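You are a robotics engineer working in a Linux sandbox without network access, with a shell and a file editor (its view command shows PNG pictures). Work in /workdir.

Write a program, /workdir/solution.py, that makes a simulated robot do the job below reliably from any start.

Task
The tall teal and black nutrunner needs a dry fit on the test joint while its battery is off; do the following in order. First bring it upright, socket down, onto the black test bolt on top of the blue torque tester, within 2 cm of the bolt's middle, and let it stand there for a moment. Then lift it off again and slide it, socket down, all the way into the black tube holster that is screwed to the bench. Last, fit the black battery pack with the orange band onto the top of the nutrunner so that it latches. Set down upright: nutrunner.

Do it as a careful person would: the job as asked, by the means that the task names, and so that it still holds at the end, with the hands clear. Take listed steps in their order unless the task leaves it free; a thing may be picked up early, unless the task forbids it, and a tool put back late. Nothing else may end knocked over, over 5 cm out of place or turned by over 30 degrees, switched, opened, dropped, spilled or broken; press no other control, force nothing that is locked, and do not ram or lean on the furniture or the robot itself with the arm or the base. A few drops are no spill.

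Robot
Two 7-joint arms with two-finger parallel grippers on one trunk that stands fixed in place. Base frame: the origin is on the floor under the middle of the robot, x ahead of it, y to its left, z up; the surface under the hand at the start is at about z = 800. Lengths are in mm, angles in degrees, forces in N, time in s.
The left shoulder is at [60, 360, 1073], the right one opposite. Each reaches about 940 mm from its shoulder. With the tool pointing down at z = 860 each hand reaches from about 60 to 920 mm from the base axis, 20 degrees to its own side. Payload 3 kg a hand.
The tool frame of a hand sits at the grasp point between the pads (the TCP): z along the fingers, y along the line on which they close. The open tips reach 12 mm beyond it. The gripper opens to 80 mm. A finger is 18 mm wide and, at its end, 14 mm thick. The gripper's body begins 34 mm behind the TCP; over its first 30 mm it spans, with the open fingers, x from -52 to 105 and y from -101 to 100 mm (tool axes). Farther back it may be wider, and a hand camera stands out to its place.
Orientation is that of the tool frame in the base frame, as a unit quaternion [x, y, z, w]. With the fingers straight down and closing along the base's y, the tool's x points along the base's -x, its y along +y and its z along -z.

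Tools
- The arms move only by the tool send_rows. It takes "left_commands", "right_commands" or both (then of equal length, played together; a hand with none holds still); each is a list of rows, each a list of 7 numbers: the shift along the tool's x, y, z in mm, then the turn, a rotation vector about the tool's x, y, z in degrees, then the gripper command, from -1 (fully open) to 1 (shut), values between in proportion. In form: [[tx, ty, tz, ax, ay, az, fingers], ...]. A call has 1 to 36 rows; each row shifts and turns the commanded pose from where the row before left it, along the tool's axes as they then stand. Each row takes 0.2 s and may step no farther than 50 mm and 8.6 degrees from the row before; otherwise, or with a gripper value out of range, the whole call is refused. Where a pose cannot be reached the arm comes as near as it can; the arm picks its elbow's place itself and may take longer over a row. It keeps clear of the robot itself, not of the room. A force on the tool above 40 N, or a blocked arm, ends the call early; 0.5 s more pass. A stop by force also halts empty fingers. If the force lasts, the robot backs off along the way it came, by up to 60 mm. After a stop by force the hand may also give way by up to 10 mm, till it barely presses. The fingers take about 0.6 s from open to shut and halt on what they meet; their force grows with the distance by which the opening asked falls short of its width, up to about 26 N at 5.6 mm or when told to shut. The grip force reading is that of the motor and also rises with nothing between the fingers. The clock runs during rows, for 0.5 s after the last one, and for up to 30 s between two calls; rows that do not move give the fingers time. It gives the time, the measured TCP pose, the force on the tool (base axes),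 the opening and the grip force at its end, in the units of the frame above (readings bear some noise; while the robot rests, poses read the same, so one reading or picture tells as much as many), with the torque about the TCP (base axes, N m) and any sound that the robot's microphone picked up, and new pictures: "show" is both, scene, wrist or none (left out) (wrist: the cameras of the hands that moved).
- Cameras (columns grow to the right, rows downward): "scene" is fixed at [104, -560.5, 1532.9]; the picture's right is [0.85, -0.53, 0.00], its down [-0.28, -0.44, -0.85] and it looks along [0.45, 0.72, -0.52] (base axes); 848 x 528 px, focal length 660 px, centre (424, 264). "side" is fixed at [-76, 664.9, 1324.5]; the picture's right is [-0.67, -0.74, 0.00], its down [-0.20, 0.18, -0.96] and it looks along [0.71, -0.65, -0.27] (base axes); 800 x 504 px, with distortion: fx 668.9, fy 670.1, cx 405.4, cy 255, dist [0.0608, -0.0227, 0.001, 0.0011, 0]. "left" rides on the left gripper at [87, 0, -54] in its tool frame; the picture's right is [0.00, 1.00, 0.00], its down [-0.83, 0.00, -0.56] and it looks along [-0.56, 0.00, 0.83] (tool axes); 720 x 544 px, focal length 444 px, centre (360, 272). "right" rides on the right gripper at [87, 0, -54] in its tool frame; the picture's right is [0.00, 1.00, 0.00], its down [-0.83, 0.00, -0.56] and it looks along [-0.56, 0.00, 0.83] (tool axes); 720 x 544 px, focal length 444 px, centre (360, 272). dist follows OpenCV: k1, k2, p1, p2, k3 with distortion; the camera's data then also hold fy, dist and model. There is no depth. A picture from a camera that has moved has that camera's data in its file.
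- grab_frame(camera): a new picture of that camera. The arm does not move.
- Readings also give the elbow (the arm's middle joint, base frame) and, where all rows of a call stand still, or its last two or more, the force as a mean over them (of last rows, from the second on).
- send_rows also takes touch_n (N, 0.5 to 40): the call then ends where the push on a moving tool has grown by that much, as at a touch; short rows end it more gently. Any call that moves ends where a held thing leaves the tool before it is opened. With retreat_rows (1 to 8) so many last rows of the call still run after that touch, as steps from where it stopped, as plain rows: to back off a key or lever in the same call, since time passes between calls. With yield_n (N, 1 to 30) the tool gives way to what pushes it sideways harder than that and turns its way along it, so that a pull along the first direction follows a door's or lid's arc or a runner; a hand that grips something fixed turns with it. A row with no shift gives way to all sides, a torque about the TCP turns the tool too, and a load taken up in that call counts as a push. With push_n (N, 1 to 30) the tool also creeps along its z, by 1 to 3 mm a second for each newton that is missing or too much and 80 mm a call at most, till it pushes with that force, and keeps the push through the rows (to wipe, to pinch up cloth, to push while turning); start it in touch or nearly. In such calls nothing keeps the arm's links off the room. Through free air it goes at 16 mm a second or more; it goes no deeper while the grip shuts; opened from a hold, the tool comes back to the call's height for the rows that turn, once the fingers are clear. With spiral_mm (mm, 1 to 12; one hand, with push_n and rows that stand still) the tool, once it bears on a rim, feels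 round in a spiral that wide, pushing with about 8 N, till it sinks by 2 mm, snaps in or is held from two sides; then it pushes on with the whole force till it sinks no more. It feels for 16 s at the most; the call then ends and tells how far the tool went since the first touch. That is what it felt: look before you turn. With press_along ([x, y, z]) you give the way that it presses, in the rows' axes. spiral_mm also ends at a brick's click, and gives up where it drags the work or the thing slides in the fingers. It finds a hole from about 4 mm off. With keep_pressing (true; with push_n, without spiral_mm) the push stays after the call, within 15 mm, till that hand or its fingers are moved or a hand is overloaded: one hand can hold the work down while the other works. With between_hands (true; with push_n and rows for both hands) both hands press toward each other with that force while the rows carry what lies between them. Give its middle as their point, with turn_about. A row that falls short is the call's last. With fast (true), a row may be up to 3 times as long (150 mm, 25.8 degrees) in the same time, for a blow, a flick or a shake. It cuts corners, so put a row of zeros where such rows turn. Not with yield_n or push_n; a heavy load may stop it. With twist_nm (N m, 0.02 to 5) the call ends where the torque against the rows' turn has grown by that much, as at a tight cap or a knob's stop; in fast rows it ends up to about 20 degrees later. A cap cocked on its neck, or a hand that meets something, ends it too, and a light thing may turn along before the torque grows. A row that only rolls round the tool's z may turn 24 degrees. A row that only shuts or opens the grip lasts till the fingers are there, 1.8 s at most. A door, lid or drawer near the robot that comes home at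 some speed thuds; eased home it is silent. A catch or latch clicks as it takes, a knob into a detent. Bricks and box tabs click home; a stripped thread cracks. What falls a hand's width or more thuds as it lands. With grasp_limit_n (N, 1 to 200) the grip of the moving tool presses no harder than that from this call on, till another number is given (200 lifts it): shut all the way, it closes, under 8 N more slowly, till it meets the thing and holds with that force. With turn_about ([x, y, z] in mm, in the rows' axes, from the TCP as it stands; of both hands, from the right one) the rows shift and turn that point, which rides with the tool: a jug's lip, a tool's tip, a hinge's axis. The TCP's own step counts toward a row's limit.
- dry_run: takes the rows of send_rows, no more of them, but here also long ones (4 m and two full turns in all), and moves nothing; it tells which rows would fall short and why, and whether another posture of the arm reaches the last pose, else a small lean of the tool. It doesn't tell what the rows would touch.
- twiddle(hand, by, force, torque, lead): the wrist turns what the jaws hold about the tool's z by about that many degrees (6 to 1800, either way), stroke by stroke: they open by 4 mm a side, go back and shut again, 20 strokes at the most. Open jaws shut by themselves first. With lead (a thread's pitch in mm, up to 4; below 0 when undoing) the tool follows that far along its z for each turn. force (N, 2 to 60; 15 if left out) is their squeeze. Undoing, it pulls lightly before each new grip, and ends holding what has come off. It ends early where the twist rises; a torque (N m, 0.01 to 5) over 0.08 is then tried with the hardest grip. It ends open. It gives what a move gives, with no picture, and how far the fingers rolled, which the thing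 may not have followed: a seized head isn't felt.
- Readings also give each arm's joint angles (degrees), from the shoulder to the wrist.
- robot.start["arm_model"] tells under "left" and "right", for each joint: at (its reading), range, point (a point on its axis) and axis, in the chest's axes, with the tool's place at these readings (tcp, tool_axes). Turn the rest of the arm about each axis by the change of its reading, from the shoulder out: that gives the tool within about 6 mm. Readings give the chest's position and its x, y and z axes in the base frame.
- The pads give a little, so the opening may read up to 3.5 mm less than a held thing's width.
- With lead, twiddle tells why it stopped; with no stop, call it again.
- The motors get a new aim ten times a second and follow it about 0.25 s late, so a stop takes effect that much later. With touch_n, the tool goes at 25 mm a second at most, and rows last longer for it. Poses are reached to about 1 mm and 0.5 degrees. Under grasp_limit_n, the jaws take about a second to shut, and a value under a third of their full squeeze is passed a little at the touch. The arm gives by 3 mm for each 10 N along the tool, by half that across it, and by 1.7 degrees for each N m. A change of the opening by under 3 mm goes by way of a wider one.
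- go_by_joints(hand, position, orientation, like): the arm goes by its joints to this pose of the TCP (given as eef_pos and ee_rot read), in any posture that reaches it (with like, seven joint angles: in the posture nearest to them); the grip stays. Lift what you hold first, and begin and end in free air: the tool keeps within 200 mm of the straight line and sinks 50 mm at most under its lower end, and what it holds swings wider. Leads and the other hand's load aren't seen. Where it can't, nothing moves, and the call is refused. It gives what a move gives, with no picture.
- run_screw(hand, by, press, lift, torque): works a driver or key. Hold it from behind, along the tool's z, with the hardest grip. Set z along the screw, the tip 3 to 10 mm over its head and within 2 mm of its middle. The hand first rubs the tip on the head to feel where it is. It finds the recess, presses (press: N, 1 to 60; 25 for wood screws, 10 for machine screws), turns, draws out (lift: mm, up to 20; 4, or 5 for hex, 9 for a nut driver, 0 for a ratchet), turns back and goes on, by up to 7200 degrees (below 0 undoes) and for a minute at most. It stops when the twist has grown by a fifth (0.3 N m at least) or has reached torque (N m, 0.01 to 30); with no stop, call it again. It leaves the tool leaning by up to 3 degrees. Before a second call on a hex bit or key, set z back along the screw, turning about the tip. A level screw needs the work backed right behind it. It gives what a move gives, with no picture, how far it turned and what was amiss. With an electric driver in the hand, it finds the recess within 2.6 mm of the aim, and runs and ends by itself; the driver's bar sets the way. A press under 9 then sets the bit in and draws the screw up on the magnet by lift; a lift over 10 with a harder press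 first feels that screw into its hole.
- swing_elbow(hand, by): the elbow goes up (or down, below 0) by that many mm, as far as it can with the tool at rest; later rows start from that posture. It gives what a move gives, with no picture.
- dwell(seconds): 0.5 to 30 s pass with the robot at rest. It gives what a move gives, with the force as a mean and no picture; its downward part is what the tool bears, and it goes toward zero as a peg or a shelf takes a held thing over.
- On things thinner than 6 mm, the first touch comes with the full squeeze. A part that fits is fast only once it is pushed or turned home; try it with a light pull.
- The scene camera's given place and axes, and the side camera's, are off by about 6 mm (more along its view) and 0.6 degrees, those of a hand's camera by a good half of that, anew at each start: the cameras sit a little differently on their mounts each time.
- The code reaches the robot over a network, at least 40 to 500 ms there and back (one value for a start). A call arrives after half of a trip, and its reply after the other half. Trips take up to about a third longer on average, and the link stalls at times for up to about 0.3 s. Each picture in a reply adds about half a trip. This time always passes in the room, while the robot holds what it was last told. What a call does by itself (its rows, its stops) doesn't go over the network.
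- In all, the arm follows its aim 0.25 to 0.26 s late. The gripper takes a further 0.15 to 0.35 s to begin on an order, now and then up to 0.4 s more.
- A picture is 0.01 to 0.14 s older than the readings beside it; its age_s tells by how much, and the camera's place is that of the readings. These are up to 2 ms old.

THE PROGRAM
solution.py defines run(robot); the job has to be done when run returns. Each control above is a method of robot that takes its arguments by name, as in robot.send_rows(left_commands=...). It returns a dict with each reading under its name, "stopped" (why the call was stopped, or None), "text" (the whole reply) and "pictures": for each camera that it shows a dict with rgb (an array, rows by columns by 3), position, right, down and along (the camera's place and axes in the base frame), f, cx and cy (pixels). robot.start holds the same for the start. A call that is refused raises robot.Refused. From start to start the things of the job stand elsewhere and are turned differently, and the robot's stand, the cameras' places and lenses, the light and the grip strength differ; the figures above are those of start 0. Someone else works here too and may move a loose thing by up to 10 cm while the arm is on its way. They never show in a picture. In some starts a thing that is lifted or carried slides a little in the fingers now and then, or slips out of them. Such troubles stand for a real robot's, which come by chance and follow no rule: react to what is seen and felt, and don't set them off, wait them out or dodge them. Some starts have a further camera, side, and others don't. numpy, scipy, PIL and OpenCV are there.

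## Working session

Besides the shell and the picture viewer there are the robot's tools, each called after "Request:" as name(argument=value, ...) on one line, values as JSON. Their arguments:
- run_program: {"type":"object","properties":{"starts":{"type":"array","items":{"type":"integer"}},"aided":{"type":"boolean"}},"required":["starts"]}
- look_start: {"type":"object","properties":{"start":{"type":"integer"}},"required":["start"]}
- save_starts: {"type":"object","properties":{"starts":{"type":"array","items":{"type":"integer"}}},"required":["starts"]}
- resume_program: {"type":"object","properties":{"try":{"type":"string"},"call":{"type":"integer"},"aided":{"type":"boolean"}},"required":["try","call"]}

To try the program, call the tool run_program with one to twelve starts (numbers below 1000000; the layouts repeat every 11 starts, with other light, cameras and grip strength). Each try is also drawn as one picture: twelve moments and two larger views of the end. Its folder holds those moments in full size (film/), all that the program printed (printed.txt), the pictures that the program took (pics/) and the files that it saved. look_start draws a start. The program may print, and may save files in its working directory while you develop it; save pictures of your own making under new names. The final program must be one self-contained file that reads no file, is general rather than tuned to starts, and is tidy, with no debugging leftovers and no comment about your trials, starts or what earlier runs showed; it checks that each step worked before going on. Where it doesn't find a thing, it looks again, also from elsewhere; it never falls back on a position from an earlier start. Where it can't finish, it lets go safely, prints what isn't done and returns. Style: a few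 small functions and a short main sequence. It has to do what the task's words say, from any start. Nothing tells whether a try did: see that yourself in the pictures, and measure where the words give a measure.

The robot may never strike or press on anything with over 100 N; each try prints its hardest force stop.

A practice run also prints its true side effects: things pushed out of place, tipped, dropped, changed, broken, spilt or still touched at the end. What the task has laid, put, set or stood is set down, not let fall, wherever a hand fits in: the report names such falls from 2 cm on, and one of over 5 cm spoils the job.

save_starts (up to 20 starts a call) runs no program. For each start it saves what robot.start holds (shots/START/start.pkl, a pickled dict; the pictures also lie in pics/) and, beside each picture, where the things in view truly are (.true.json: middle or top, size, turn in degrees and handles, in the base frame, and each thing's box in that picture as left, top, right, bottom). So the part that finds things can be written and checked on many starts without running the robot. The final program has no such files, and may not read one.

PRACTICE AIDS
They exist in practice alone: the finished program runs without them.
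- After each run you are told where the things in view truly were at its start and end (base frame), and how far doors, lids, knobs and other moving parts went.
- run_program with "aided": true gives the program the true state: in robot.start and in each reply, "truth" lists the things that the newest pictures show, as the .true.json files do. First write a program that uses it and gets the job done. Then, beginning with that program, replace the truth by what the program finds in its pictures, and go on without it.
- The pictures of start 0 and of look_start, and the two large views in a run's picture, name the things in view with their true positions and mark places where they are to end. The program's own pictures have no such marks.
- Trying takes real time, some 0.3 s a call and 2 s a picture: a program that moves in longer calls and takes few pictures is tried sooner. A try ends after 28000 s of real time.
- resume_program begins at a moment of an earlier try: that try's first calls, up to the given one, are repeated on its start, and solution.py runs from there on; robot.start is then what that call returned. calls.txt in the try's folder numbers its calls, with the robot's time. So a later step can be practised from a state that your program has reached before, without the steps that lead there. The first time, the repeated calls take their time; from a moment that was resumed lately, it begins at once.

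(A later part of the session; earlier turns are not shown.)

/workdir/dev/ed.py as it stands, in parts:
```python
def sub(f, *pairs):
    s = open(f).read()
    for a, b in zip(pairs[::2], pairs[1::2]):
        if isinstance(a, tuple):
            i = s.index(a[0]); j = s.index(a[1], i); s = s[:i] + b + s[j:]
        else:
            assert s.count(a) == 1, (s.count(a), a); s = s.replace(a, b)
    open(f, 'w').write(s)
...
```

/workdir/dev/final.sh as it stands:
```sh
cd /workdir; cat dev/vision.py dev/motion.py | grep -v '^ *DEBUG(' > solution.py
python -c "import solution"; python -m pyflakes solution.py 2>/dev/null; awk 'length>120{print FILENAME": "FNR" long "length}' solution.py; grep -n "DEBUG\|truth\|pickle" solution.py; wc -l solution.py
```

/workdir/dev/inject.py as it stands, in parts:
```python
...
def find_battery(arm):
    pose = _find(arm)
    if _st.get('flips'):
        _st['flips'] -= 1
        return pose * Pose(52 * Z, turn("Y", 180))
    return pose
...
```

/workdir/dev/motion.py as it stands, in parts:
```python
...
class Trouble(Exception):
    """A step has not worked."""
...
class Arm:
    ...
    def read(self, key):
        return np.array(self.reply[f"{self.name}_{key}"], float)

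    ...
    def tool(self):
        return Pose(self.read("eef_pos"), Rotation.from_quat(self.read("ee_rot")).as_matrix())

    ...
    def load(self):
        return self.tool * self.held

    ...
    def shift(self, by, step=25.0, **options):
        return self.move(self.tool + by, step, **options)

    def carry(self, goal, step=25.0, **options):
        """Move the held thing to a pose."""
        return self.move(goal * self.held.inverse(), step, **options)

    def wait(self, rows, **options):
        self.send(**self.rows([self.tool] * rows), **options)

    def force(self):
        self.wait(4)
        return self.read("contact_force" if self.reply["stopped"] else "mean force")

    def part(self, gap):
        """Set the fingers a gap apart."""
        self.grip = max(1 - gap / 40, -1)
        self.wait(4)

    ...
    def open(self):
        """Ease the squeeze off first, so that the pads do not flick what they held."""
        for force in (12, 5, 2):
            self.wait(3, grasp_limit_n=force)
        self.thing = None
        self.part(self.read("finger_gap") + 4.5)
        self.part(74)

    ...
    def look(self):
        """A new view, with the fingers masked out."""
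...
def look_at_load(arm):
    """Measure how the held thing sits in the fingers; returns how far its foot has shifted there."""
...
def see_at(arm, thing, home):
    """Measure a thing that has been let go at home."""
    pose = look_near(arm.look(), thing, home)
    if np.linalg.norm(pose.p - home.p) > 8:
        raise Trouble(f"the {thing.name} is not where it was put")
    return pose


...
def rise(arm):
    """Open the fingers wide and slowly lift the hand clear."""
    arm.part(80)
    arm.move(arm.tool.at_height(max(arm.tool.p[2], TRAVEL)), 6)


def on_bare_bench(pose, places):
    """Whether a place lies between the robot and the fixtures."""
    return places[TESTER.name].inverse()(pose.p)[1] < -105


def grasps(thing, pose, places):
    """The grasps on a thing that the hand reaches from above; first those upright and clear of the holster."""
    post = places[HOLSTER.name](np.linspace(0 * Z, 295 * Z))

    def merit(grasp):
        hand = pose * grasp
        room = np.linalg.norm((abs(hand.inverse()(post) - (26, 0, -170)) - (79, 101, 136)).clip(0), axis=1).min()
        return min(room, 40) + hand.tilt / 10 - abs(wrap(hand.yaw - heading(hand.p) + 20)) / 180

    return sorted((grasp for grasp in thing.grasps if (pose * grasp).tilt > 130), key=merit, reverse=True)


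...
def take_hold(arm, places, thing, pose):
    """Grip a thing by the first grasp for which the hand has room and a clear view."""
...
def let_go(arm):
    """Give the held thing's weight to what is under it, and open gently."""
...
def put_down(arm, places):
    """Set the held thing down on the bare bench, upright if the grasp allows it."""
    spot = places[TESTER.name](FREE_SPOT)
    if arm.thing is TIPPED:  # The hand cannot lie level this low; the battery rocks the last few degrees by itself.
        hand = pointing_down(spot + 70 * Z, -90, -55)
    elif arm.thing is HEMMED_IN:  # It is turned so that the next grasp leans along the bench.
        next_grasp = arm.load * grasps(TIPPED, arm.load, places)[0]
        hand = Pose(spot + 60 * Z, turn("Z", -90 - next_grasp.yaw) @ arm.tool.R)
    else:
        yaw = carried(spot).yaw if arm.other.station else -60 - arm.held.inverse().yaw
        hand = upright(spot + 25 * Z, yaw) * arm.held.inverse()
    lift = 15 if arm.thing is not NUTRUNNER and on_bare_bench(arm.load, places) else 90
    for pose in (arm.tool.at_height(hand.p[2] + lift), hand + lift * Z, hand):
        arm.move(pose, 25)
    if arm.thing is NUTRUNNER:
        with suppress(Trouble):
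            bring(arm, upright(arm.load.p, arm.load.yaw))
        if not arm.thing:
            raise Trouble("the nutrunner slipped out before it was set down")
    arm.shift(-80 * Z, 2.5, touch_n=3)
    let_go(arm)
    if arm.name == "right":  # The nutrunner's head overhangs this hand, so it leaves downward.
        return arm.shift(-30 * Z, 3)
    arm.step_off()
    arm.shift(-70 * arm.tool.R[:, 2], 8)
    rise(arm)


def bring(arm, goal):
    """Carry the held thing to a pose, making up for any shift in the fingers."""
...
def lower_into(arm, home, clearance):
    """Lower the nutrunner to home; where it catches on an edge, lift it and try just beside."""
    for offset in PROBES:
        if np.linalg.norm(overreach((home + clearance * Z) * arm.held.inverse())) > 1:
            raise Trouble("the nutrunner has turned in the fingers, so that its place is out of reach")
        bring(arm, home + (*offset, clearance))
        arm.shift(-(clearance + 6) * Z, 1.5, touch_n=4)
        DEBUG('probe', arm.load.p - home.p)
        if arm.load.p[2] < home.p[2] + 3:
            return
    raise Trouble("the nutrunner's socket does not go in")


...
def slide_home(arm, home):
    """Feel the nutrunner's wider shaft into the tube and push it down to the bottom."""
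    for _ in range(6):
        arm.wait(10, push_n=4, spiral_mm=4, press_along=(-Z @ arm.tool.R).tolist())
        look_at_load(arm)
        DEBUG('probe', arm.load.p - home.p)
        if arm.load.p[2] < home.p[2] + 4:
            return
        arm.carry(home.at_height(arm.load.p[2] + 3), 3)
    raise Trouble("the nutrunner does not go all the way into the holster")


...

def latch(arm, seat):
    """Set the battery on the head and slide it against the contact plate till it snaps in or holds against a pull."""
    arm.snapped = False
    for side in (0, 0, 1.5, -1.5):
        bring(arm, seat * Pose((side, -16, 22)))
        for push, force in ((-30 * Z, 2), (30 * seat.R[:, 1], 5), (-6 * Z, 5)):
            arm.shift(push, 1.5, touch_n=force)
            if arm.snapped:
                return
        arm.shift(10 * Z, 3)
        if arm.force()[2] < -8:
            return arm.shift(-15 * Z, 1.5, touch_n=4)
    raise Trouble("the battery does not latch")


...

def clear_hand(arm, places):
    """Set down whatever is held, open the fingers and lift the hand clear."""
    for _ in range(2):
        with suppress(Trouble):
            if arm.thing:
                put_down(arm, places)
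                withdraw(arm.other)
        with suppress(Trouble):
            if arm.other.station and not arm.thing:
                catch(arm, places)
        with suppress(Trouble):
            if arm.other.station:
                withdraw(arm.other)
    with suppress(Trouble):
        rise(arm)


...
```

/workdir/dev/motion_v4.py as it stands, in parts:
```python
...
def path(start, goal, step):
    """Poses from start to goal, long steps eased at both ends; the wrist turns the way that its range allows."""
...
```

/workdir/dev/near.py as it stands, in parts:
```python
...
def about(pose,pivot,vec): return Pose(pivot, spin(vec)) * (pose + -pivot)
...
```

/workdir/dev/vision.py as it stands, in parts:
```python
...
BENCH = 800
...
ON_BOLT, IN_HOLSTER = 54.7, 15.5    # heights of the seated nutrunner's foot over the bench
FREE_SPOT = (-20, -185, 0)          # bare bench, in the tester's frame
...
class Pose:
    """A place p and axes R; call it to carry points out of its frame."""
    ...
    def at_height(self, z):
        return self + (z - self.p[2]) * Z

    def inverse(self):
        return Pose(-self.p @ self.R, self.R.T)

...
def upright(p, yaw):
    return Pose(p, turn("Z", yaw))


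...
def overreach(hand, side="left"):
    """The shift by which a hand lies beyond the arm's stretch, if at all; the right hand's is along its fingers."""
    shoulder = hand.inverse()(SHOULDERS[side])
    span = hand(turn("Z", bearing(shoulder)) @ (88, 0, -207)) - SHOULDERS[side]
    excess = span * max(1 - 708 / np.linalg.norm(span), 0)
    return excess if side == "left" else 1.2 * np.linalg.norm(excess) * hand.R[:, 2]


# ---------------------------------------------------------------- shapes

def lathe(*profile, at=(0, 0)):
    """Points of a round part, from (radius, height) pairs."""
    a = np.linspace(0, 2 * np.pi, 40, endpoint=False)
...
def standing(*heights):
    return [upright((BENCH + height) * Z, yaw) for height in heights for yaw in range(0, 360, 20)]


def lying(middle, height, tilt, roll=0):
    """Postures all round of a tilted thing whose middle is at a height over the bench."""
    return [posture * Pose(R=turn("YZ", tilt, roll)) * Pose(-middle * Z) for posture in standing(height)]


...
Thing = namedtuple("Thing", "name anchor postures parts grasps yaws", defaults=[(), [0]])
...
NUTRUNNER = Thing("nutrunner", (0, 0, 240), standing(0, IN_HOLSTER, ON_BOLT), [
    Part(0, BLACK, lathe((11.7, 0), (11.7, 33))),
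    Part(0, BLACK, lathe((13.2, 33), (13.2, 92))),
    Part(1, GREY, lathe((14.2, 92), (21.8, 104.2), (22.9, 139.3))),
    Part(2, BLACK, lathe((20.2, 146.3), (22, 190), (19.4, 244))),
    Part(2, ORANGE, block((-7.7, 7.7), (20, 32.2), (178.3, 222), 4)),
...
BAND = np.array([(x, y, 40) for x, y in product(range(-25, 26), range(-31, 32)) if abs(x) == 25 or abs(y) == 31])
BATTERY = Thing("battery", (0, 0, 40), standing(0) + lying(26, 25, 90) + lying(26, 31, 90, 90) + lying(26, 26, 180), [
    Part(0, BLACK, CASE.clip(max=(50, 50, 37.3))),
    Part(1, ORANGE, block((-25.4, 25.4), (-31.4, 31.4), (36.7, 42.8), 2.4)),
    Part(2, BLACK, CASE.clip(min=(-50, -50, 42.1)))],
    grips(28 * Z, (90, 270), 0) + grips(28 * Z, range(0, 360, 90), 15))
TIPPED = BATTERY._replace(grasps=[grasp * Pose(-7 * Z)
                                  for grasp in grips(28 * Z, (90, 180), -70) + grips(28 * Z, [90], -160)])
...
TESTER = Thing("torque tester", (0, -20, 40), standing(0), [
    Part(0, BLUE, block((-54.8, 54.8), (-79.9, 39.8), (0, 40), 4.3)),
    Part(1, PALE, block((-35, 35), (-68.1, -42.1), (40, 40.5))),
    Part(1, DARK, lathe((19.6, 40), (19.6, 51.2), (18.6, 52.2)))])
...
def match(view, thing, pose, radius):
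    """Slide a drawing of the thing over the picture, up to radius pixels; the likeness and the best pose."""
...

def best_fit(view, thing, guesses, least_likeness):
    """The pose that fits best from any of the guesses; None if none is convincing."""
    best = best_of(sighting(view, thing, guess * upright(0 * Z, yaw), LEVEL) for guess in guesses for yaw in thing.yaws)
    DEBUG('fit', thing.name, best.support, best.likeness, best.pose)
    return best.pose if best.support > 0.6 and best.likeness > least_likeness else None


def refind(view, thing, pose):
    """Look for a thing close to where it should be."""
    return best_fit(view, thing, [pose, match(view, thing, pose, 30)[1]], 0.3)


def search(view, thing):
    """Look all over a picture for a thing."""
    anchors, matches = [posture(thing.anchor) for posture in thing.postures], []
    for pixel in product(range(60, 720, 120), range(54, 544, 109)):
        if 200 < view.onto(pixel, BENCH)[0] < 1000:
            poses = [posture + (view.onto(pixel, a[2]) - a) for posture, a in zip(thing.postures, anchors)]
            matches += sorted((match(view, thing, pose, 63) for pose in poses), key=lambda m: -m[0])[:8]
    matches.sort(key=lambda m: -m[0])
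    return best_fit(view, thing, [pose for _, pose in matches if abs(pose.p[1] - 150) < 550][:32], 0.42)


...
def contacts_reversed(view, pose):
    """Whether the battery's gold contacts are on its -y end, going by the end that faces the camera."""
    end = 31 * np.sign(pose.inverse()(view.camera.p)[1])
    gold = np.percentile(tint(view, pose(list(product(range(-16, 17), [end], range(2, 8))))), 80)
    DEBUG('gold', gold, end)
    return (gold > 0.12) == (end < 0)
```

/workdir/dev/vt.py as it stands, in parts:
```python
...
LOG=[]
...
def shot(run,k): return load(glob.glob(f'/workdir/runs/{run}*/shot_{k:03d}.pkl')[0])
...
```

Request:
resume_program(try="065_start132", call=293, aided=true)

```text
start 132: the program ran to its end; ended at 813 s after 2 calls; force stops 0; side effects: battery is still touched; picture: runs/069_start132/film.png
truly, at the start (base frame, mm): cordless nutrunner middle [418.0, 140.0, 940.0], turned -103.0 degrees; torque tester middle [680.0, 75.0, 826.0], turned -90.0 degrees; tool holster top [720.0, 220.0, 812.0], turned -90.0 degrees; direction switch middle [405.0, 113.0, 1062.0], slid to 0.0 (shut 0.0, open 12.0); nutrunner trigger middle [444.0, 134.0, 1000.0], slid to -0.0 (shut 0.0, open 6.0); pallet switch middle [675.0, 405.0, 882.0], turned to 0.0 degrees (shut 0.0, open 90.0); slide switch middle [675.0, 495.0, 882.0], turned to 0.0 degrees (shut 0.0, open 90.0); emergency stop button middle [770.0, 390.0, 898.0], slid to 0.0 (shut 0.0, open 8.0)
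truly, at the end (base frame, mm): cordless nutrunner middle [721.0, 221.0, 953.0], turned -22.0 degrees; torque tester middle [680.0, 75.0, 826.0], turned -90.0 degrees; tool holster top [720.0, 220.0, 812.0], turned -90.0 degrees; battery pack middle [722.0, 223.0, 1119.0], turned -22.0 degrees; direction switch middle [747.0, 206.0, 1075.0], slid to 0.0 (shut 0.0, open 12.0); nutrunner trigger middle [731.0, 247.0, 1013.0], slid to -0.0 (shut 0.0, open 6.0); emergency stop button middle [770.0, 390.0, 898.0], slid to 0.0 (shut 0.0, open 8.0); pallet switch middle [675.0, 405.0, 882.0], turned to 0.0 degrees (shut 0.0, open 90.0); test bolt middle [700.0, 75.0, 856.0], turned to 0.0 degrees (shut 0.0, open 790.0); left nest clamp middle [705.0, -319.0, 882.0], turned to 0.0 degrees (shut 0.0, open 100.0); scanner trigger middle [815.0, 52.0, 834.0], slid to -0.0 (shut 0.0, open 4.0); seat pan middle [729.0, -560.0, 843.0], turned -90.0 degrees; slide switch middle [675.0, 495.0, 882.0], turned to 0.0 degrees (shut 0.0, open 90.0); reset button middle [765.0, 495.0, 876.0], slid to -0.0 (shut 0.0, open 4.0); barcode scanner middle [803.0, 45.0, 821.0], turned -90.0 degrees; flange bolt middle [715.0, -45.0, 826.0], turned 48.0 degrees
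truly, parts that move: direction switch slides from 0 (shut) to 12 (open) mm: 0 at the start, 0 to 0 on the way, 0 at the end; nutrunner trigger slides from 0 (shut) to 6 (open) mm: -0 at the start, -0 to -0 on the way, -0 at the end; pallet switch turns from 0 (shut) to 90 (open) degrees: 0 at the start, 0 to 0 on the way, 0 at the end; slide switch turns from 0 (shut) to 90 (open) degrees: 0 at the start, 0 to 0 on the way, 0 at the end; emergency stop button slides from 0 (shut) to 8 (open) mm: 0 at the start, 0 to 0 on the way, 0 at the end; test bolt turns from 0 (shut) to 790 (open) degrees: 0 at the start, 0 to 0 on the way, 0 at the end; left nest clamp turns from 0 (shut) to 100 (open) degrees: 0 at the start, 0 to 0 on the way, 0 at the end; scanner trigger slides from 0 (shut) to 4 (open) mm: -0 at the start, -0 to -0 on the way, -0 at the end
t 811.3 wait [ 722.2  224.6 1120.5] yaw -112 el 1326 F [-0.4 -2.7  4.2] M [0.04, 0.0, 0.06] gap 49.9 28.1 STOP ['the left tool went since the first touch: [-2.4, 1.0, -2.3]', 'heard: snap', 'stopped in row 10 (left hand): it sank and bears again, or is held from two sides; the commanded pose is now the measured one']  
t: [-0.093, 0.702, 0.094, 0.7]
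right_contact_force: [-0.1, 0.4, 0.3]
right_mean force: [-0.05, 0.05, -0.06]
right_moment: [0.01, -0.01, -0.03]
right_finger_gap: 79.7
right_grasp_force: 0.1
right_joint angles: [-1.6, -20.6, -21.1, 150.5, 128.6, 49.0, -149.6]
right_elbow: [22.4, -387.7, 1397.8]
left joints allow a turn about the tool's z of: [100.0, -240.0]
the left tool went since the first touch: [-2.4, 1.0, -2.3]
chest position: [-0.1, -0.2, 1072.9]
chest axes: [[1.0, 0.0, 0.0001], [0.0, 1.0, 0.0], [-0.0001, 0.0, 1.0]]
heard: snap
stops so far: 1, the hardest at 40 N
stopped in row 10 (left hand): it sank and bears again, or is held from two sides; the commanded pose is now the measured one
   LOOK 0 t 812.3  | cor [721.0, 221.0, 953.0] -22.0 1 | bat [722.0, 223.0, 1119.0] -22.0 1
RETURNED
```

```bash
cd /workdir; cat > /tmp/t.py <<'E'
import glob,re,pickle,numpy as np
rows=[]
for f in sorted(glob.glob('runs/0[56]*/printed.txt')):
    L=open(f).read().split('\n')
    for i,l in enumerate(L[:-1]):
        m=re.match(r'\s+LOOK (\d+) .*(lookouts|reach_for)',l)
        if m:
          for j in (1,2,3):
            n=re.match(r'\s+fit (battery|nutrunner|torque tester|holster) (\S+) (\S+) \[(.*)\] yaw \S+ tilt (\S+)',L[i+j])
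            if not n: break
            try: T=pickle.load(open(f.replace('printed.txt',f'shot_{int(m[1]):03d}.pkl'),'rb'))['truth']
            except Exception: continue
            p=np.array(n[4].split(),float); t=[np.array(t.get('centre',t.get('top'))) for t in T or [] if n[1] in t['name'] and 'trig' not in t['name']]
            ok=bool(t) and np.linalg.norm((t[0]-p)[:2])<45
            rows.append((n[1],m[2],ok,float(n[2]),float(n[3]),f.split('/')[1],m[1],p.round().tolist(),bool(t)))
for name in ('battery','nutrunner','torque tester','holster'):
  for w in ('lookouts','reach_for'):
    R=[r for r in rows if r[0]==name and r[1]==w]
    if not R: continue
    print(name,w,len(R))
    for r in sorted([r for r in R if r[2] and r[3]>.6],key=lambda r:r[3]+r[4])[:7 if name=='battery' else 3]: print('   true',r[3:])
    for r in sorted([r for r in R if not r[2]],key=lambda r:-r[3]-r[4])[:8 if name=='battery' else 3]: print('   FALSE',r[3:])
E
python /tmp/t.py
```

```text
battery lookouts 261
   true (0.73, 0.56, '058_start93', '7', [645.0, 107.0, 800.0], True)
   true (0.74, 0.55, '058_start93', '21', [645.0, 107.0, 800.0], True)
   true (0.74, 0.73, '064_start58', '21', [531.0, -149.0, 800.0], True)
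   true (0.76, 0.74, '052_start58', '22', [531.0, -149.0, 800.0], True)
   true (0.77, 0.74, '052_start69', '21', [530.0, -149.0, 799.0], True)
   true (0.79, 0.72, '052_start91', '26', [531.0, -149.0, 800.0], True)
   true (0.83, 0.69, '058_start93', '15', [617.0, 106.0, 825.0], True)
   FALSE (0.97, 0.84, '053_start81', '28', [504.0, 64.0, 800.0], False)
   FALSE (1.0, 0.8, '064_start43', '36', [533.0, 50.0, 825.0], False)
   FALSE (1.0, 0.8, '065_start128', '45', [515.0, 69.0, 825.0], False)
   FALSE (0.99, 0.81, '065_start128', '79', [514.0, 68.0, 831.0], False)
   FALSE (0.99, 0.81, '065_start132', '41', [515.0, 98.0, 831.0], False)
   FALSE (0.96, 0.84, '065_start128', '74', [518.0, 271.0, 852.0], False)
   FALSE (0.96, 0.83, '065_start130', '32', [565.0, 149.0, 852.0], False)
   FALSE (0.98, 0.81, '065_start134', '53', [484.0, 76.0, 800.0], False)
battery reach_for 817
   true (0.62, 0.54, '065_start127', '31', [517.0, 19.0, 830.0], True)
   true (0.61, 0.55, '065_start127', '33', [517.0, 20.0, 830.0], True)
   true (0.67, 0.51, '065_start132', '122', [663.0, 226.0, 826.0], True)
   true (0.61, 0.59, '065_start129', '36', [515.0, 70.0, 830.0], True)
   true (0.64, 0.56, '065_start129', '35', [515.0, 70.0, 830.0], True)
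   true (0.82, 0.4, '065_start129', '33', [515.0, 71.0, 831.0], True)
   true (0.61, 0.62, '060_start93', '3', [616.0, 106.0, 825.0], True)
   FALSE (0.48, 0.52, '065_start132', '111', [932.0, 94.0, 831.0], True)
   FALSE (0.34, 0.58, '065_start132', '71', [930.0, 89.0, 831.0], True)
   FALSE (0.35, 0.51, '065_start132', '118', [928.0, 94.0, 831.0], True)
   FALSE (0.44, 0.36, '065_start132', '80', [870.0, 218.0, 831.0], True)
   FALSE (0.44, 0.33, '065_start132', '73', [968.0, 97.0, 831.0], True)
   FALSE (0.29, 0.47, '065_start132', '72', [948.0, 80.0, 831.0], True)
   FALSE (0.33, 0.42, '065_start132', '112', [922.0, 83.0, 832.0], True)
   FALSE (0.31, 0.42, '065_start132', '115', [921.0, 80.0, 832.0], True)
nutrunner lookouts 362
   true (0.71, 0.48, '051_start54', '0', [585.0, 95.0, 798.0], True)
   true (0.74, 0.49, '057_start87', '0', [592.0, 96.0, 800.0], True)
   true (0.76, 0.51, '053_start76', '0', [584.0, 96.0, 801.0], True)
   FALSE (0.72, 0.32, '053_start78', '49', [693.0, 130.0, 797.0], True)
   FALSE (0.61, 0.35, '051_start56', '39', [693.0, 128.0, 796.0], True)
   FALSE (0.63, 0.33, '051_start56', '54', [693.0, 128.0, 796.0], True)
nutrunner reach_for 349
   true (0.66, 0.48, '053_start70', '5', [398.0, 296.0, 798.0], True)
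   true (0.8, 0.37, '061_start114', '4', [400.0, 296.0, 801.0], True)
   true (0.77, 0.41, '053_start70', '4', [399.0, 296.0, 799.0], True)
torque tester lookouts 89
   true (0.61, 0.48, '052_start67', '0', [698.0, 126.0, 800.0], True)
   true (0.65, 0.48, '057_start89', '0', [696.0, 124.0, 800.0], True)
   true (0.63, 0.5, '064_start122', '0', [702.0, 122.0, 800.0], True)
holster lookouts 82
   true (0.96, 0.75, '053_start78', '0', [715.0, 270.0, 798.0], True)
   true (0.98, 0.77, '057_start78', '0', [713.0, 270.0, 800.0], True)
   true (0.97, 0.82, '061_start122', '0', [722.0, 268.0, 800.0], True)
```

```bash
cd /workdir; cat >> /tmp/t.py <<'E'
print('----')
for r in sorted([r for r in rows if r[0]=='battery' and r[1]=='lookouts' and r[3]>.55 and r[3]+r[4]<1.56],key=lambda r:r[3]+r[4]): print(r[2:])
E
python /tmp/t.py | sed -n '/----/,$p'
```

```text
----
(np.False_, 0.56, 0.37, '065_start132', '106', [648.0, -50.0, 800.0], True)
(np.False_, 0.57, 0.39, '065_start132', '66', [648.0, -50.0, 800.0], True)
(np.True_, 0.57, 0.4, '065_start132', '67', [693.0, 241.0, 852.0], True)
(np.False_, 0.64, 0.34, '065_start132', '97', [817.0, 178.0, 800.0], True)
(np.False_, 0.57, 0.41, '065_start132', '101', [648.0, -50.0, 800.0], True)
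(np.True_, 0.59, 0.41, '065_start132', '102', [693.0, 240.0, 852.0], True)
(np.True_, 0.6, 0.41, '065_start132', '92', [693.0, 240.0, 852.0], True)
(np.False_, 0.63, 0.39, '065_start132', '62', [822.0, 178.0, 800.0], True)
(np.False_, 0.58, 0.52, '065_start132', '58', [834.0, 249.0, 852.0], True)
(np.False_, 0.56, 0.54, '065_start132', '103', [832.0, 244.0, 852.0], True)
(np.False_, 0.63, 0.49, '065_start132', '74', [807.0, 245.0, 831.0], True)
(np.False_, 0.62, 0.51, '065_start132', '78', [803.0, 244.0, 831.0], True)
(np.False_, 0.56, 0.57, '065_start132', '105', [941.0, 124.0, 800.0], True)
(np.False_, 0.59, 0.56, '065_start132', '98', [939.0, 95.0, 831.0], True)
(False, 0.64, 0.52, '058_start93', '11', [642.0, 106.0, 800.0], False)
(np.False_, 0.67, 0.49, '065_start132', '68', [968.0, 94.0, 831.0], True)
(np.False_, 0.56, 0.6, '065_start132', '93', [915.0, 114.0, 831.0], True)
(np.False_, 0.65, 0.52, '065_start132', '108', [938.0, 95.0, 831.0], True)
(np.False_, 0.58, 0.6, '065_start132', '95', [962.0, 124.0, 831.0], True)
(False, 0.64, 0.54, '058_start93', '23', [641.0, 108.0, 800.0], False)
(False, 0.68, 0.55, '058_start93', '9', [641.0, 108.0, 800.0], False)
(False, 0.74, 0.52, '058_start93', '26', [642.0, 108.0, 800.0], False)
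(False, 0.74, 0.53, '057_start93', '39', [642.0, 108.0, 800.0], False)
(False, 0.73, 0.54, '058_start93', '28', [642.0, 107.0, 800.0], False)
(False, 0.73, 0.55, '058_start93', '13', [642.0, 107.0, 800.0], False)
(np.True_, 0.73, 0.56, '058_start93', '7', [645.0, 107.0, 800.0], True)
(np.True_, 0.74, 0.55, '058_start93', '21', [645.0, 107.0, 800.0], True)
(False, 0.77, 0.53, '058_start93', '0', [642.0, 107.0, 800.0], False)
(False, 0.68, 0.64, '065_start132', '120', [666.0, 229.0, 825.0], False)
(False, 0.72, 0.74, '052_start56', '21', [480.0, -100.0, 799.0], False)
(False, 0.74, 0.72, '057_start87', '22', [480.0, -150.0, 800.0], False)
(False, 0.78, 0.69, '060_start93', '22', [608.0, 101.0, 852.0], False)
(False, 0.74, 0.73, '064_start15', '23', [480.0, -100.0, 800.0], False)
(np.True_, 0.74, 0.73, '064_start58', '21', [531.0, -149.0, 800.0], True)
(False, 0.73, 0.75, '051_start55', '23', [480.0, -149.0, 800.0], False)
(False, 0.78, 0.7, '051_start59', '28', [480.0, -101.0, 800.0], False)
(False, 0.74, 0.74, '052_start67', '21', [480.0, -100.0, 800.0], False)
(False, 0.72, 0.76, '053_start79', '21', [431.0, -151.0, 800.0], False)
(False, 0.7, 0.78, '057_start93', '33', [571.0, 141.0, 800.0], False)
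(False, 0.75, 0.73, '065_start126', '22', [529.0, -98.0, 852.0], False)
(False, 0.77, 0.72, '061_start124', '29', [530.0, -149.0, 800.0], False)
(np.True_, 0.76, 0.74, '052_start58', '22', [531.0, -149.0, 800.0], True)
(False, 0.74, 0.76, '053_start76', '22', [479.0, -149.0, 799.0], False)
(False, 0.75, 0.75, '064_start57', '26', [429.0, -150.0, 800.0], False)
(False, 0.75, 0.75, '065_start126', '55', [572.0, 127.0, 852.0], False)
(np.True_, 0.77, 0.74, '052_start69', '21', [530.0, -149.0, 799.0], True)
(np.True_, 0.79, 0.72, '052_start91', '26', [531.0, -149.0, 800.0], True)
(False, 0.78, 0.73, '052_start91', '32', [531.0, -141.0, 800.0], False)
(False, 0.8, 0.71, '053_start73', '21', [479.0, -149.0, 800.0], False)
(False, 0.77, 0.74, '053_start82', '22', [529.0, -99.0, 800.0], False)
(False, 0.75, 0.76, '057_start93', '27', [531.0, -99.0, 800.0], False)
(False, 0.81, 0.7, '064_start122', '23', [480.0, -100.0, 852.0], False)
(False, 0.76, 0.75, '064_start39', '30', [503.0, 16.0, 800.0], False)
(False, 0.74, 0.77, '065_start126', '74', [571.0, 134.0, 800.0], False)
(False, 0.78, 0.73, '065_start130', '22', [531.0, -99.0, 800.0], False)
(False, 0.79, 0.73, '051_start53', '22', [528.0, -98.0, 800.0], False)
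(False, 0.76, 0.76, '052_start91', '38', [585.0, 145.0, 799.0], False)
(False, 0.8, 0.72, '057_start86', '25', [531.0, -100.0, 800.0], False)
(np.True_, 0.83, 0.69, '058_start93', '15', [617.0, 106.0, 825.0], True)
(np.True_, 0.77, 0.75, '064_start39', '24', [480.0, -200.0, 800.0], True)
(False, 0.74, 0.78, '065_start126', '34', [563.0, 147.0, 852.0], False)
(False, 0.77, 0.75, '065_start126', '41', [570.0, 145.0, 852.0], False)
(False, 0.75, 0.77, '065_start135', '39', [550.0, 62.0, 800.0], False)
(np.True_, 0.83, 0.7, '057_start93', '53', [616.0, 106.0, 825.0], True)
(False, 0.76, 0.77, '052_start56', '33', [495.0, 8.0, 799.0], False)
(False, 0.76, 0.77, '052_start69', '33', [540.0, 117.0, 799.0], False)
(False, 0.8, 0.73, '053_start75', '21', [530.0, -100.0, 799.0], False)
(False, 0.78, 0.75, '060_start93', '38', [562.0, 144.0, 852.0], False)
(False, 0.79, 0.74, '061_start115', '25', [530.0, -100.0, 800.0], False)
(False, 0.79, 0.74, '064_start31', '27', [531.0, -87.0, 852.0], False)
(False, 0.76, 0.77, '064_start58', '33', [568.0, 94.0, 800.0], False)
(False, 0.77, 0.76, '065_start126', '48', [562.0, 128.0, 800.0], False)
(False, 0.74, 0.8, '051_start59', '34', [510.0, 133.0, 800.0], False)
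(False, 0.75, 0.79, '052_start56', '45', [541.0, 130.0, 800.0], False)
(False, 0.77, 0.77, '052_start69', '27', [553.0, 24.0, 799.0], False)
(False, 0.8, 0.74, '057_start84', '22', [480.0, -148.0, 800.0], False)
(False, 0.79, 0.75, '057_start85', '25', [480.0, -151.0, 800.0], False)
(False, 0.78, 0.76, '057_start90', '34', [430.0, -151.0, 800.0], False)
(False, 0.78, 0.76, '060_start93', '30', [564.0, 146.0, 852.0], False)
(False, 0.81, 0.73, '065_start135', '32', [532.0, -151.0, 800.0], False)
(np.True_, 0.83, 0.72, '057_start93', '69', [616.0, 106.0, 825.0], True)
(False, 0.77, 0.78, '051_start57', '32', [430.0, -151.0, 800.0], False)
(False, 0.79, 0.76, '061_start115', '31', [548.0, -16.0, 800.0], False)
(False, 0.78, 0.77, '064_start58', '27', [530.0, 109.0, 800.0], False)
(False, 0.81, 0.74, '065_start129', '26', [480.0, -149.0, 800.0], False)
(False, 0.8, 0.75, '065_start131', '23', [480.0, -150.0, 800.0], False)
```

```bash
cd /workdir; for f in runs/0[456]*/printed.txt; do grep -B1 "battery slipped" $f | grep "^t " | sed "s#^#$(dirname $f | cut -d/ -f2) #" ; done | python -c "
import sys,re,collections
c=collections.Counter()
for l in sys.stdin:
    m=re.match(r'(\S+) t (\S+) (\S+) \[(.*?)\]',l); p=[float(x) for x in m[4].split()]
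    k=('/'.join(m[3].split('/')[-4:]), 'low' if p[2]<950 else 'high', 'near' if p[0]>640 else 'far'); c[k]+=1
    if k[1]=='high': print(m[1],m[2],k,p)
for k in c: print(k,c[k])
"; ls runs | grep -c "^0[456]"
```

```text
043_start36 547.0 ('achieve/fit_battery/carry/move', 'high', 'far') [565.5, 94.5, 997.7]
043_start36 620.8 ('achieve/fit_battery/carry/move', 'high', 'far') [564.0, 95.7, 1149.7]
045_start43 1015.4 ('achieve/fit_battery/carry/move', 'high', 'far') [513.1, 94.6, 1085.2]
045_start43 1083.4 ('achieve/fit_battery/carry/move', 'high', 'far') [515.2, 97.6, 1162.6]
045_start49 585.2 ('achieve/fit_battery/carry/move', 'high', 'far') [565.0, 145.5, 1159.2]
051_start59 397.1 ('achieve/fit_battery/carry/move', 'high', 'far') [513.8, 144.5, 1125.8]
051_start59 470.1 ('achieve/fit_battery/carry/move', 'high', 'far') [514.8, 142.9, 1061.7]
052_start56 498.6 ('achieve/fit_battery/carry/move', 'high', 'near') [648.1, 213.5, 1163.7]
052_start56 573.1 ('achieve/fit_battery/carry/move', 'high', 'far') [515.4, 143.5, 1155.1]
052_start62 325.5 ('achieve/fit_battery/carry/move', 'high', 'far') [516.7, 95.3, 1159.1]
052_start62 392.0 ('achieve/fit_battery/carry/move', 'high', 'far') [514.3, 95.1, 1131.8]
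052_start66 310.0 ('achieve/fit_battery/carry/move', 'high', 'far') [514.0, 95.3, 1162.9]
052_start69 415.0 ('achieve/fit_battery/carry/move', 'high', 'far') [563.6, 93.2, 1157.5]
052_start91 459.8 ('achieve/fit_battery/carry/move', 'high', 'far') [566.6, 95.1, 1161.1]
053_start71 610.2 ('achieve/fit_battery/carry/move', 'high', 'far') [566.2, 148.2, 1134.0]
053_start81 544.2 ('achieve/fit_battery/carry/move', 'high', 'near') [642.8, 214.1, 1163.3]
057_start84 337.1 ('achieve/fit_battery/carry/move', 'high', 'far') [632.3, 156.5, 1163.8]
057_start93 386.1 ('achieve/fit_battery/carry/move', 'high', 'far') [565.2, 148.7, 1135.1]
057_start93 454.9 ('achieve/fit_battery/carry/move', 'high', 'far') [561.8, 145.0, 1163.0]
059_start93 1793.4 ('fit_battery/lift_battery/put_down/move', 'high', 'far') [564.2, 143.8, 961.0]
060_start93 714.1 ('fit_battery/lift_battery/put_down/move', 'high', 'far') [564.3, 149.6, 954.8]
060_start93 783.9 ('fit_battery/lift_battery/put_down/move', 'high', 'far') [564.4, 143.9, 962.1]
060_start93 855.3 ('fit_battery/lift_battery/put_down/move', 'high', 'far') [572.7, 129.1, 961.0]
060_start93 1409.5 ('fit_battery/lift_battery/put_down/move', 'high', 'far') [563.9, 146.7, 950.6]
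060_start93 1767.0 ('fit_battery/lift_battery/put_down/move', 'high', 'far') [564.0, 143.8, 952.0]
061_start114 375.2 ('achieve/fit_battery/carry/move', 'high', 'far') [515.6, 146.1, 1139.7]
064_start122 310.7 ('fit_battery/lift_battery/put_down/move', 'high', 'far') [498.3, 27.0, 960.2]
064_start122 950.5 ('fit_battery/lift_battery/put_down/move', 'high', 'far') [516.5, 143.5, 950.5]
064_start20 445.0 ('achieve/fit_battery/carry/move', 'high', 'far') [568.9, 143.6, 1164.0]
064_start20 517.8 ('achieve/fit_battery/carry/move', 'high', 'far') [564.3, 144.3, 1161.3]
064_start20 591.5 ('achieve/fit_battery/carry/move', 'high', 'far') [563.5, 144.7, 1160.2]
064_start31 378.0 ('fit_battery/lift_battery/put_down/move', 'high', 'far') [566.3, 144.8, 959.3]
064_start31 584.7 ('fit_battery/lift_battery/put_down/move', 'high', 'far') [564.6, 150.9, 950.8]
064_start31 1121.5 ('fit_battery/lift_battery/put_down/move', 'high', 'far') [564.3, 144.5, 950.2]
064_start31 1355.8 ('fit_battery/lift_battery/put_down/move', 'high', 'far') [565.0, 141.6, 951.4]
064_start39 400.7 ('achieve/fit_battery/carry/move', 'high', 'far') [515.5, 44.9, 1162.5]
064_start43 453.6 ('achieve/fit_battery/carry/move', 'high', 'far') [515.3, 98.0, 1162.0]
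064_start58 334.3 ('achieve/fit_battery/carry/move', 'high', 'far') [565.8, 97.9, 1146.5]
064_start58 402.6 ('achieve/fit_battery/carry/move', 'high', 'far') [566.3, 96.8, 1183.2]
065_start126 755.8 ('achieve/fit_battery/carry/move', 'high', 'far') [566.3, 144.6, 1131.4]
065_start126 930.9 ('achieve/fit_battery/carry/move', 'high', 'far') [563.7, 146.1, 1162.5]
065_start128 917.1 ('achieve/fit_battery/carry/move', 'high', 'near') [665.8, 179.4, 1163.2]
065_start128 1051.7 ('achieve/fit_battery/carry/move', 'high', 'near') [665.5, 179.8, 1165.6]
065_start128 1323.5 ('achieve/fit_battery/carry/move', 'high', 'far') [515.6, 93.6, 1044.2]
065_start129 636.0 ('achieve/fit_battery/carry/move', 'high', 'far') [514.0, 94.4, 1016.4]
065_start133 301.4 ('fit_battery/lift_battery/carry/move', 'high', 'far') [517.6, 146.1, 1184.9]
065_start133 364.7 ('achieve/fit_battery/carry/move', 'high', 'far') [513.4, 145.2, 972.5]
065_start134 538.9 ('achieve/fit_battery/carry/move', 'high', 'far') [466.0, 96.2, 1033.9]
('achieve/fit_battery/carry/move', 'low', 'far') 34
('achieve/fit_battery/carry/move', 'high', 'far') 31
('fit_battery/lift_battery/carry/move', 'low', 'far') 3
('achieve/fit_battery/carry/move', 'high', 'near') 4
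('fit_battery/lift_battery/put_down/move', 'high', 'far') 12
('fit_battery/lift_battery/put_down/move', 'low', 'far') 4
('lift_battery/put_down/move/move', 'low', 'far') 1
('fit_battery/lift_battery/carry/move', 'high', 'far') 1
('lift_battery/lift_battery/put_down/move', 'low', 'far') 1
159
```

```bash
cd /workdir; nproc; cp dev/motion.py dev/motion_v9.py; cp dev/vision.py dev/vision_v9.py; cat > /tmp/t.py <<'E'
exec(open('/workdir/dev/vt.py').read())
builtins.VERB=False
B=BATTERY._replace(postures=BATTERY.postures+standing(IN_HOLSTER+280))
from multiprocessing import Pool
def f(k):
    v=shot('065_start132',k)
    if not v.where.endswith('lookouts'): return
    search(v,B); t=v.T.get('battery pack')
    return k,v.tool.p.round(),*map(fmt,LOG[-1][2:]),t and (t['centre'],t['yaw'],t['tilt'])
cv2.setNumThreads(1)
for r in Pool(4).map(f,range(58,124)):
    if r: print(*r)
E
OMP_NUM_THREADS=1 python /tmp/t.py
```

```text
2
58 [ 421.  141. 1391.] 0.58 0.52 [834.25 249.32 852.02] yaw 108.5 tilt 180.0 ([723.0, 223.0, 1124.0], -23.0, 9)
59 [ 649.  119. 1269.] 0.49 0.59 [ 722.4   222.11 1096.6 ] yaw 157.8 tilt 0.0 ([723.0, 223.0, 1124.0], -23.0, 9)
60 [ 619.   60. 1200.] 0.53 0.56 [961.97 124.89 831.09] yaw 11.0 tilt 90.0 ([723.0, 223.0, 1124.0], -23.0, 9)
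61 [ 449.  -41. 1280.] 0.37 0.57 [731.71 224.16 851.97] yaw 130.7 tilt 180.0 ([723.0, 223.0, 1124.0], -23.0, 9)
62 [ 543.  332. 1259.] 0.63 0.39 [822.1  178.34 800.01] yaw 65.0 tilt 0.0 ([723.0, 223.0, 1124.0], -23.0, 9)
63 [ 420.  138. 1391.] 0.54 0.61 [949.52  94.34 831.03] yaw 175.9 tilt 90.0 ([723.0, 223.0, 1124.0], -23.0, 9)
64 [ 651.  122. 1272.] 0.54 0.55 [ 722.59  222.02 1096.24] yaw 157.9 tilt 0.0 ([723.0, 223.0, 1124.0], -23.0, 9)
65 [ 620.   61. 1199.] 0.55 0.57 [962.21 124.47 831.05] yaw 34.6 tilt 90.0 ([723.0, 223.0, 1124.0], -23.0, 9)
66 [ 451.  -40. 1280.] 0.57 0.39 [648.17 -50.37 800.01] yaw 0.2 tilt 0.0 ([723.0, 223.0, 1124.0], -23.0, 9)
67 [ 540.  331. 1260.] 0.41 0.52 [705.47 409.48 851.94] yaw -0.3 tilt 180.0 ([723.0, 223.0, 1124.0], -23.0, 9)
68 [ 421.  140. 1388.] 0.67 0.49 [968.07  94.   831.02] yaw -179.8 tilt 90.0 ([723.0, 223.0, 1124.0], -23.0, 9)
74 [ 420.  139. 1390.] 0.54 0.57 [967.91 120.61 852.  ] yaw 82.9 tilt 180.0 ([724.0, 223.0, 1118.0], -21.0, 1)
78 [ 419.  140. 1389.] 0.62 0.51 [803.45 243.91 830.99] yaw 10.4 tilt 90.0 ([704.0, 225.0, 1118.0], -21.0, 1)
89 [ 649.  122. 1270.] 0.94 0.55 [ 698.68  219.47 1092.47] yaw 162.6 tilt 0.0 ([699.0, 220.0, 1118.0], -17.0, 1)
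90 [ 619.   58. 1200.] 0.50 0.58 [962.01 123.45 831.05] yaw 22.0 tilt 90.0 ([699.0, 220.0, 1118.0], -17.0, 1)
91 [ 450.  -38. 1280.] 0.38 0.60 [728.46 229.49 851.98] yaw 119.8 tilt 180.0 ([699.0, 220.0, 1118.0], -17.0, 1)
92 [ 540.  329. 1260.] 0.58 0.36 [819.73 177.34 799.99] yaw 64.8 tilt 0.0 ([699.0, 220.0, 1118.0], -17.0, 1)
93 [ 420.  140. 1390.] 0.56 0.60 [915.16 114.34 830.98] yaw -163.4 tilt 90.0 ([699.0, 220.0, 1118.0], -17.0, 1)
94 [ 650.  120. 1271.] 0.92 0.56 [ 698.83  219.31 1092.4 ] yaw -17.0 tilt 0.0 ([699.0, 220.0, 1118.0], -17.0, 1)
95 [ 622.   59. 1199.] 0.58 0.60 [961.48 123.92 831.06] yaw 30.9 tilt 90.0 ([699.0, 220.0, 1118.0], -17.0, 1)
96 [ 448.  -40. 1278.] 0.36 0.59 [728.84 230.03 851.97] yaw 120.0 tilt 180.0 ([699.0, 220.0, 1118.0], -17.0, 1)
97 [ 542.  330. 1260.] 0.64 0.34 [817.3  178.   799.96] yaw 64.5 tilt 0.0 ([699.0, 220.0, 1118.0], -17.0, 1)
98 [ 419.  142. 1392.] 0.59 0.56 [939.07  94.75 831.01] yaw -173.2 tilt 90.0 ([699.0, 220.0, 1118.0], -17.0, 1)
99 [ 651.  119. 1271.] 0.92 0.56 [ 698.94  219.36 1092.43] yaw -17.0 tilt 0.0 ([699.0, 220.0, 1118.0], -17.0, 1)
100 [ 621.   60. 1199.] 0.50 0.55 [938.56 120.   851.97] yaw 81.4 tilt 180.0 ([699.0, 220.0, 1118.0], -17.0, 1)
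101 [ 451.  -40. 1281.] 0.57 0.41 [648.06 -50.15 800.01] yaw -0.0 tilt 0.0 ([699.0, 220.0, 1118.0], -17.0, 1)
102 [ 541.  329. 1263.] 0.55 0.39 [796.77 189.84 831.  ] yaw -3.3 tilt 90.0 ([699.0, 220.0, 1118.0], -17.0, 1)
103 [ 418.  140. 1387.] 0.56 0.54 [832.32 243.96 852.01] yaw 95.0 tilt 180.0 ([699.0, 220.0, 1118.0], -17.0, 1)
104 [ 652.  121. 1269.] 0.89 0.55 [ 699.33  219.14 1092.32] yaw -17.0 tilt 0.0 ([699.0, 220.0, 1118.0], -17.0, 1)
105 [ 620.   60. 1200.] 0.56 0.57 [941.12 123.69 800.02] yaw 91.3 tilt 0.0 ([699.0, 220.0, 1118.0], -17.0, 1)
106 [ 449.  -38. 1280.] 0.56 0.37 [648.18 -50.11 800.01] yaw 0.1 tilt 0.0 ([699.0, 220.0, 1118.0], -17.0, 1)
107 [ 541.  331. 1260.] 0.55 0.42 [692.89 240.49 852.01] yaw 1.3 tilt 180.0 ([699.0, 220.0, 1118.0], -17.0, 1)
108 [ 418.  138. 1388.] 0.57 0.54 [832.24 244.4  851.99] yaw 94.5 tilt 180.0 ([699.0, 220.0, 1118.0], -17.0, 1)
119 [ 621.   58. 1200.] 0.53 0.72 [665.43 228.36 825.04] yaw 161.6 tilt 90.0 ([643.0, 234.0, 829.0], 180.0, 98)
120 [ 450.  -37. 1281.] 0.68 0.64 [666.03 229.11 824.96] yaw 163.1 tilt 90.0 None
```

```bash
cd /workdir; cat dev/ed.py; cat dev/inject.py; cat > /tmp/e.py <<'E'
import sys; sys.path.insert(0,'/workdir/dev'); from ed import *
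s=open(M).read()
a=s.index('def latch(arm, seat):'); b=s.index('def clear_hand(')
s=s[:a]+'''def grip_battery(arm, places):
    """Grip the battery upright; if it has tipped over, stand it up first."""
    for _ in range(4):
        pose = find_battery(arm)
        take_hold(arm, places, BATTERY if pose.tilt < 45 else TIPPED, pose)
        if arm.thing is BATTERY:
            return
        put_down(arm, places)
    raise Trouble("the battery will not stand up")


def holds_fast(arm):
    """Lift the battery a little; if the nutrunner's weight comes with it, it is latched, and both are set back."""
    arm.shift(20 * Z, 4)
    return arm.force()[2] < -8 and not arm.shift(-26 * Z, 1.5, touch_n=4)


def carry_over(arm, places, seat):
    """Bring the battery over its seat, contacts first; it rises to that height over the bare bench."""
    look_at_load(arm)
    if contacts_reversed(arm.look(), arm.load):
        arm.held = arm.held * upright(0 * Z, 180)
    aside = upright(places[TESTER.name](FREE_SPOT), seat.yaw).at_height(seat.p[2] + 40)
    height = BENCH + 60 if on_bare_bench(arm.load, places) else aside.p[2]
    for pose in (arm.load.at_height(height), aside.at_height(height), aside, seat * Pose((0, -16, 40))):
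        arm.carry(pose)
    look_at_load(arm)


def latch(arm, seat):
    """Set the battery on the head, slide it to the contact plate, and feel round there till it snaps in."""
    arm.snapped = False
    for _ in range(4):
        bring(arm, seat * Pose((0, -16, 22)))
        arm.shift(-30 * Z, 1.5, touch_n=2)
        arm.shift(30 * seat.R[:, 1], 1.5, touch_n=5)
        if not arm.snapped:
            arm.feel_down(8)
        if arm.snapped or holds_fast(arm):
            return
    raise Trouble("the battery does not latch")


def fit_battery(arm, places):
    """latch the battery onto the nutrunner"""
    seat = upright(places[NUTRUNNER.name](280 * Z), places[NUTRUNNER.name].yaw)
    grip_battery(arm, places)
    if not holds_fast(arm):
        carry_over(arm, places, seat)
        latch(arm, seat)
    let_go(arm)
    rise(arm)
    see_at(arm, BATTERY, seat)
    arm.shift((-150, 0, 60))


'''+s[b:]
open(M,'w').write(s)
sub(M,'''    def force(self):
''','''    def feel_down(self, force):
        """Press down and feel round in a spiral, till the held thing sinks or snaps in."""
        self.wait(10, push_n=force, spiral_mm=4, press_along=(-Z @ self.tool.R).tolist())

    def force(self):
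''','''        arm.wait(10, push_n=4, spiral_mm=4, press_along=(-Z @ arm.tool.R).tolist())
        look''','''        arm.feel_down(4)
        look''',
'''        self.grip = max(1 - gap / 40, -1)
''','''        self.grip, self.thing = max(1 - gap / 40, -1), None
''','''        self.thing = None
        self.part(self.read''','''        self.part(self.read''',
'''    for pose in (arm.tool.at_height(hand.p[2] + lift), hand + lift * Z, hand):
''','''    height = max(arm.tool.p[2], hand.p[2] + lift)
    for pose in (arm.tool.at_height(height), hand.at_height(height), hand):
''',
'''    return sorted((grasp for grasp in thing.grasps if (pose * grasp).tilt > 130), key=merit, reverse=True)
''','''    reached = [grasp for grasp in thing.grasps if (pose * grasp).tilt > 130 and in_reach(pose * grasp)]
    return sorted(reached, key=merit, reverse=True)
''','''        if np.linalg.norm(overreach((home + clearance * Z) * arm.held.inverse())) > 1:
''','''        if not in_reach((home + clearance * Z) * arm.held.inverse()):
''')
sub(V,'''

# ---------------------------------------------------------------- shapes
''','''

def in_reach(hand):
    return np.linalg.norm(overreach(hand)) < 1


# ---------------------------------------------------------------- shapes
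''','''BATTERY = Thing("battery", (0, 0, 40), standing(0) + lying(26, 25, 90) + lying(26, 31, 90, 90) + lying(26, 26, 180), [
''','''FALLEN = lying(26, 25, 90) + lying(26, 31, 90, 90) + lying(26, 26, 180)
BATTERY = Thing("battery", (0, 0, 40), standing(0, IN_HOLSTER + 280) + FALLEN, [
''','''def best_fit(view, thing, guesses, least_likeness):''','''def best_fit(view, thing, guesses, least_support, least_likeness):''',
'''best.support > 0.6 and best.likeness > least_likeness''','''best.support > least_support and best.likeness > least_likeness''',
'''match(view, thing, pose, 30)[1]], 0.3)''','''match(view, thing, pose, 30)[1]], 0.6, 0.3)''',
'''    matches.sort(key=lambda m: -m[0])
    return best_fit(view, thing, [pose for _, pose in matches if abs(pose.p[1] - 150) < 550][:32], 0.42)
''','''    guesses = [pose for _, pose in sorted(matches, key=lambda m: -m[0]) if abs(pose.p[1] - 150) < 550]
    return best_fit(view, thing, guesses[:32], 0.68 if thing is BATTERY else 0.6, 0.42)  # Other black boxes lie about.
''')
E
python /tmp/e.py; sh dev/final.sh
```

```text
def sub(f, *pairs):
    s = open(f).read()
    for a, b in zip(pairs[::2], pairs[1::2]):
        if isinstance(a, tuple):
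            i = s.index(a[0]); j = s.index(a[1], i); s = s[:i] + b + s[j:]
        else:
            assert s.count(a) == 1, (s.count(a), a); s = s.replace(a, b)
    open(f, 'w').write(s)
V, M, T = '/workdir/dev/vision.py', '/workdir/dev/motion.py', '/workdir/dev/tail.py'

# ================= injected battery drops (development only)
_lift, _find, _st = lift_battery, find_battery, {}
def find_battery(arm):
    pose = _find(arm)
    if _st.get('flips'):
        _st['flips'] -= 1
        return pose * Pose(52 * Z, turn("Y", 180))
    return pose
def lift_battery(arm, places):
    if _st: return _lift(arm, places)
    _st['rng'] = rng = np.random.default_rng(int(arm.robot.start['pictures']['left']['rgb'].sum()) + SALT)
    kind = CHOICE[rng.integers(len(CHOICE))]
    if kind == 3:
        print('INJECT achieve/', kind); _st['flips'] = 2
        return _lift(arm, places)
    _lift(arm, places)
    seat = places[NUTRUNNER.name] * Pose(280 * Z)
    aside = upright(places[TESTER.name](FREE_SPOT), seat.yaw).at_height(seat.p[2] + 40)
    arm.carry(aside.at_height(BENCH + 70))
    s = rng.uniform(0, 1)
    if kind == 0: arm.carry(aside); arm.carry(aside + s * (seat((0, -16, 40)) - aside.p))
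    a = rng.uniform(0, 6.28); t = 8 if kind == 0 else 50
    if kind: arm.carry(aside.at_height(BENCH + 150)); a = 1.57 if kind == 1 else 0
    arm.move(arm.tool * Pose(R=spin([t * np.cos(a), t * np.sin(a), 0])))
    print('INJECT achieve/', kind, round(s, 2))
    arm.thing = None; arm.part(80); arm.shift(60 * Z)
    arm.move(pointing_down(arm.tool.p, arm.tool.yaw))
    raise Trouble('injected drop')
968 solution.py
```

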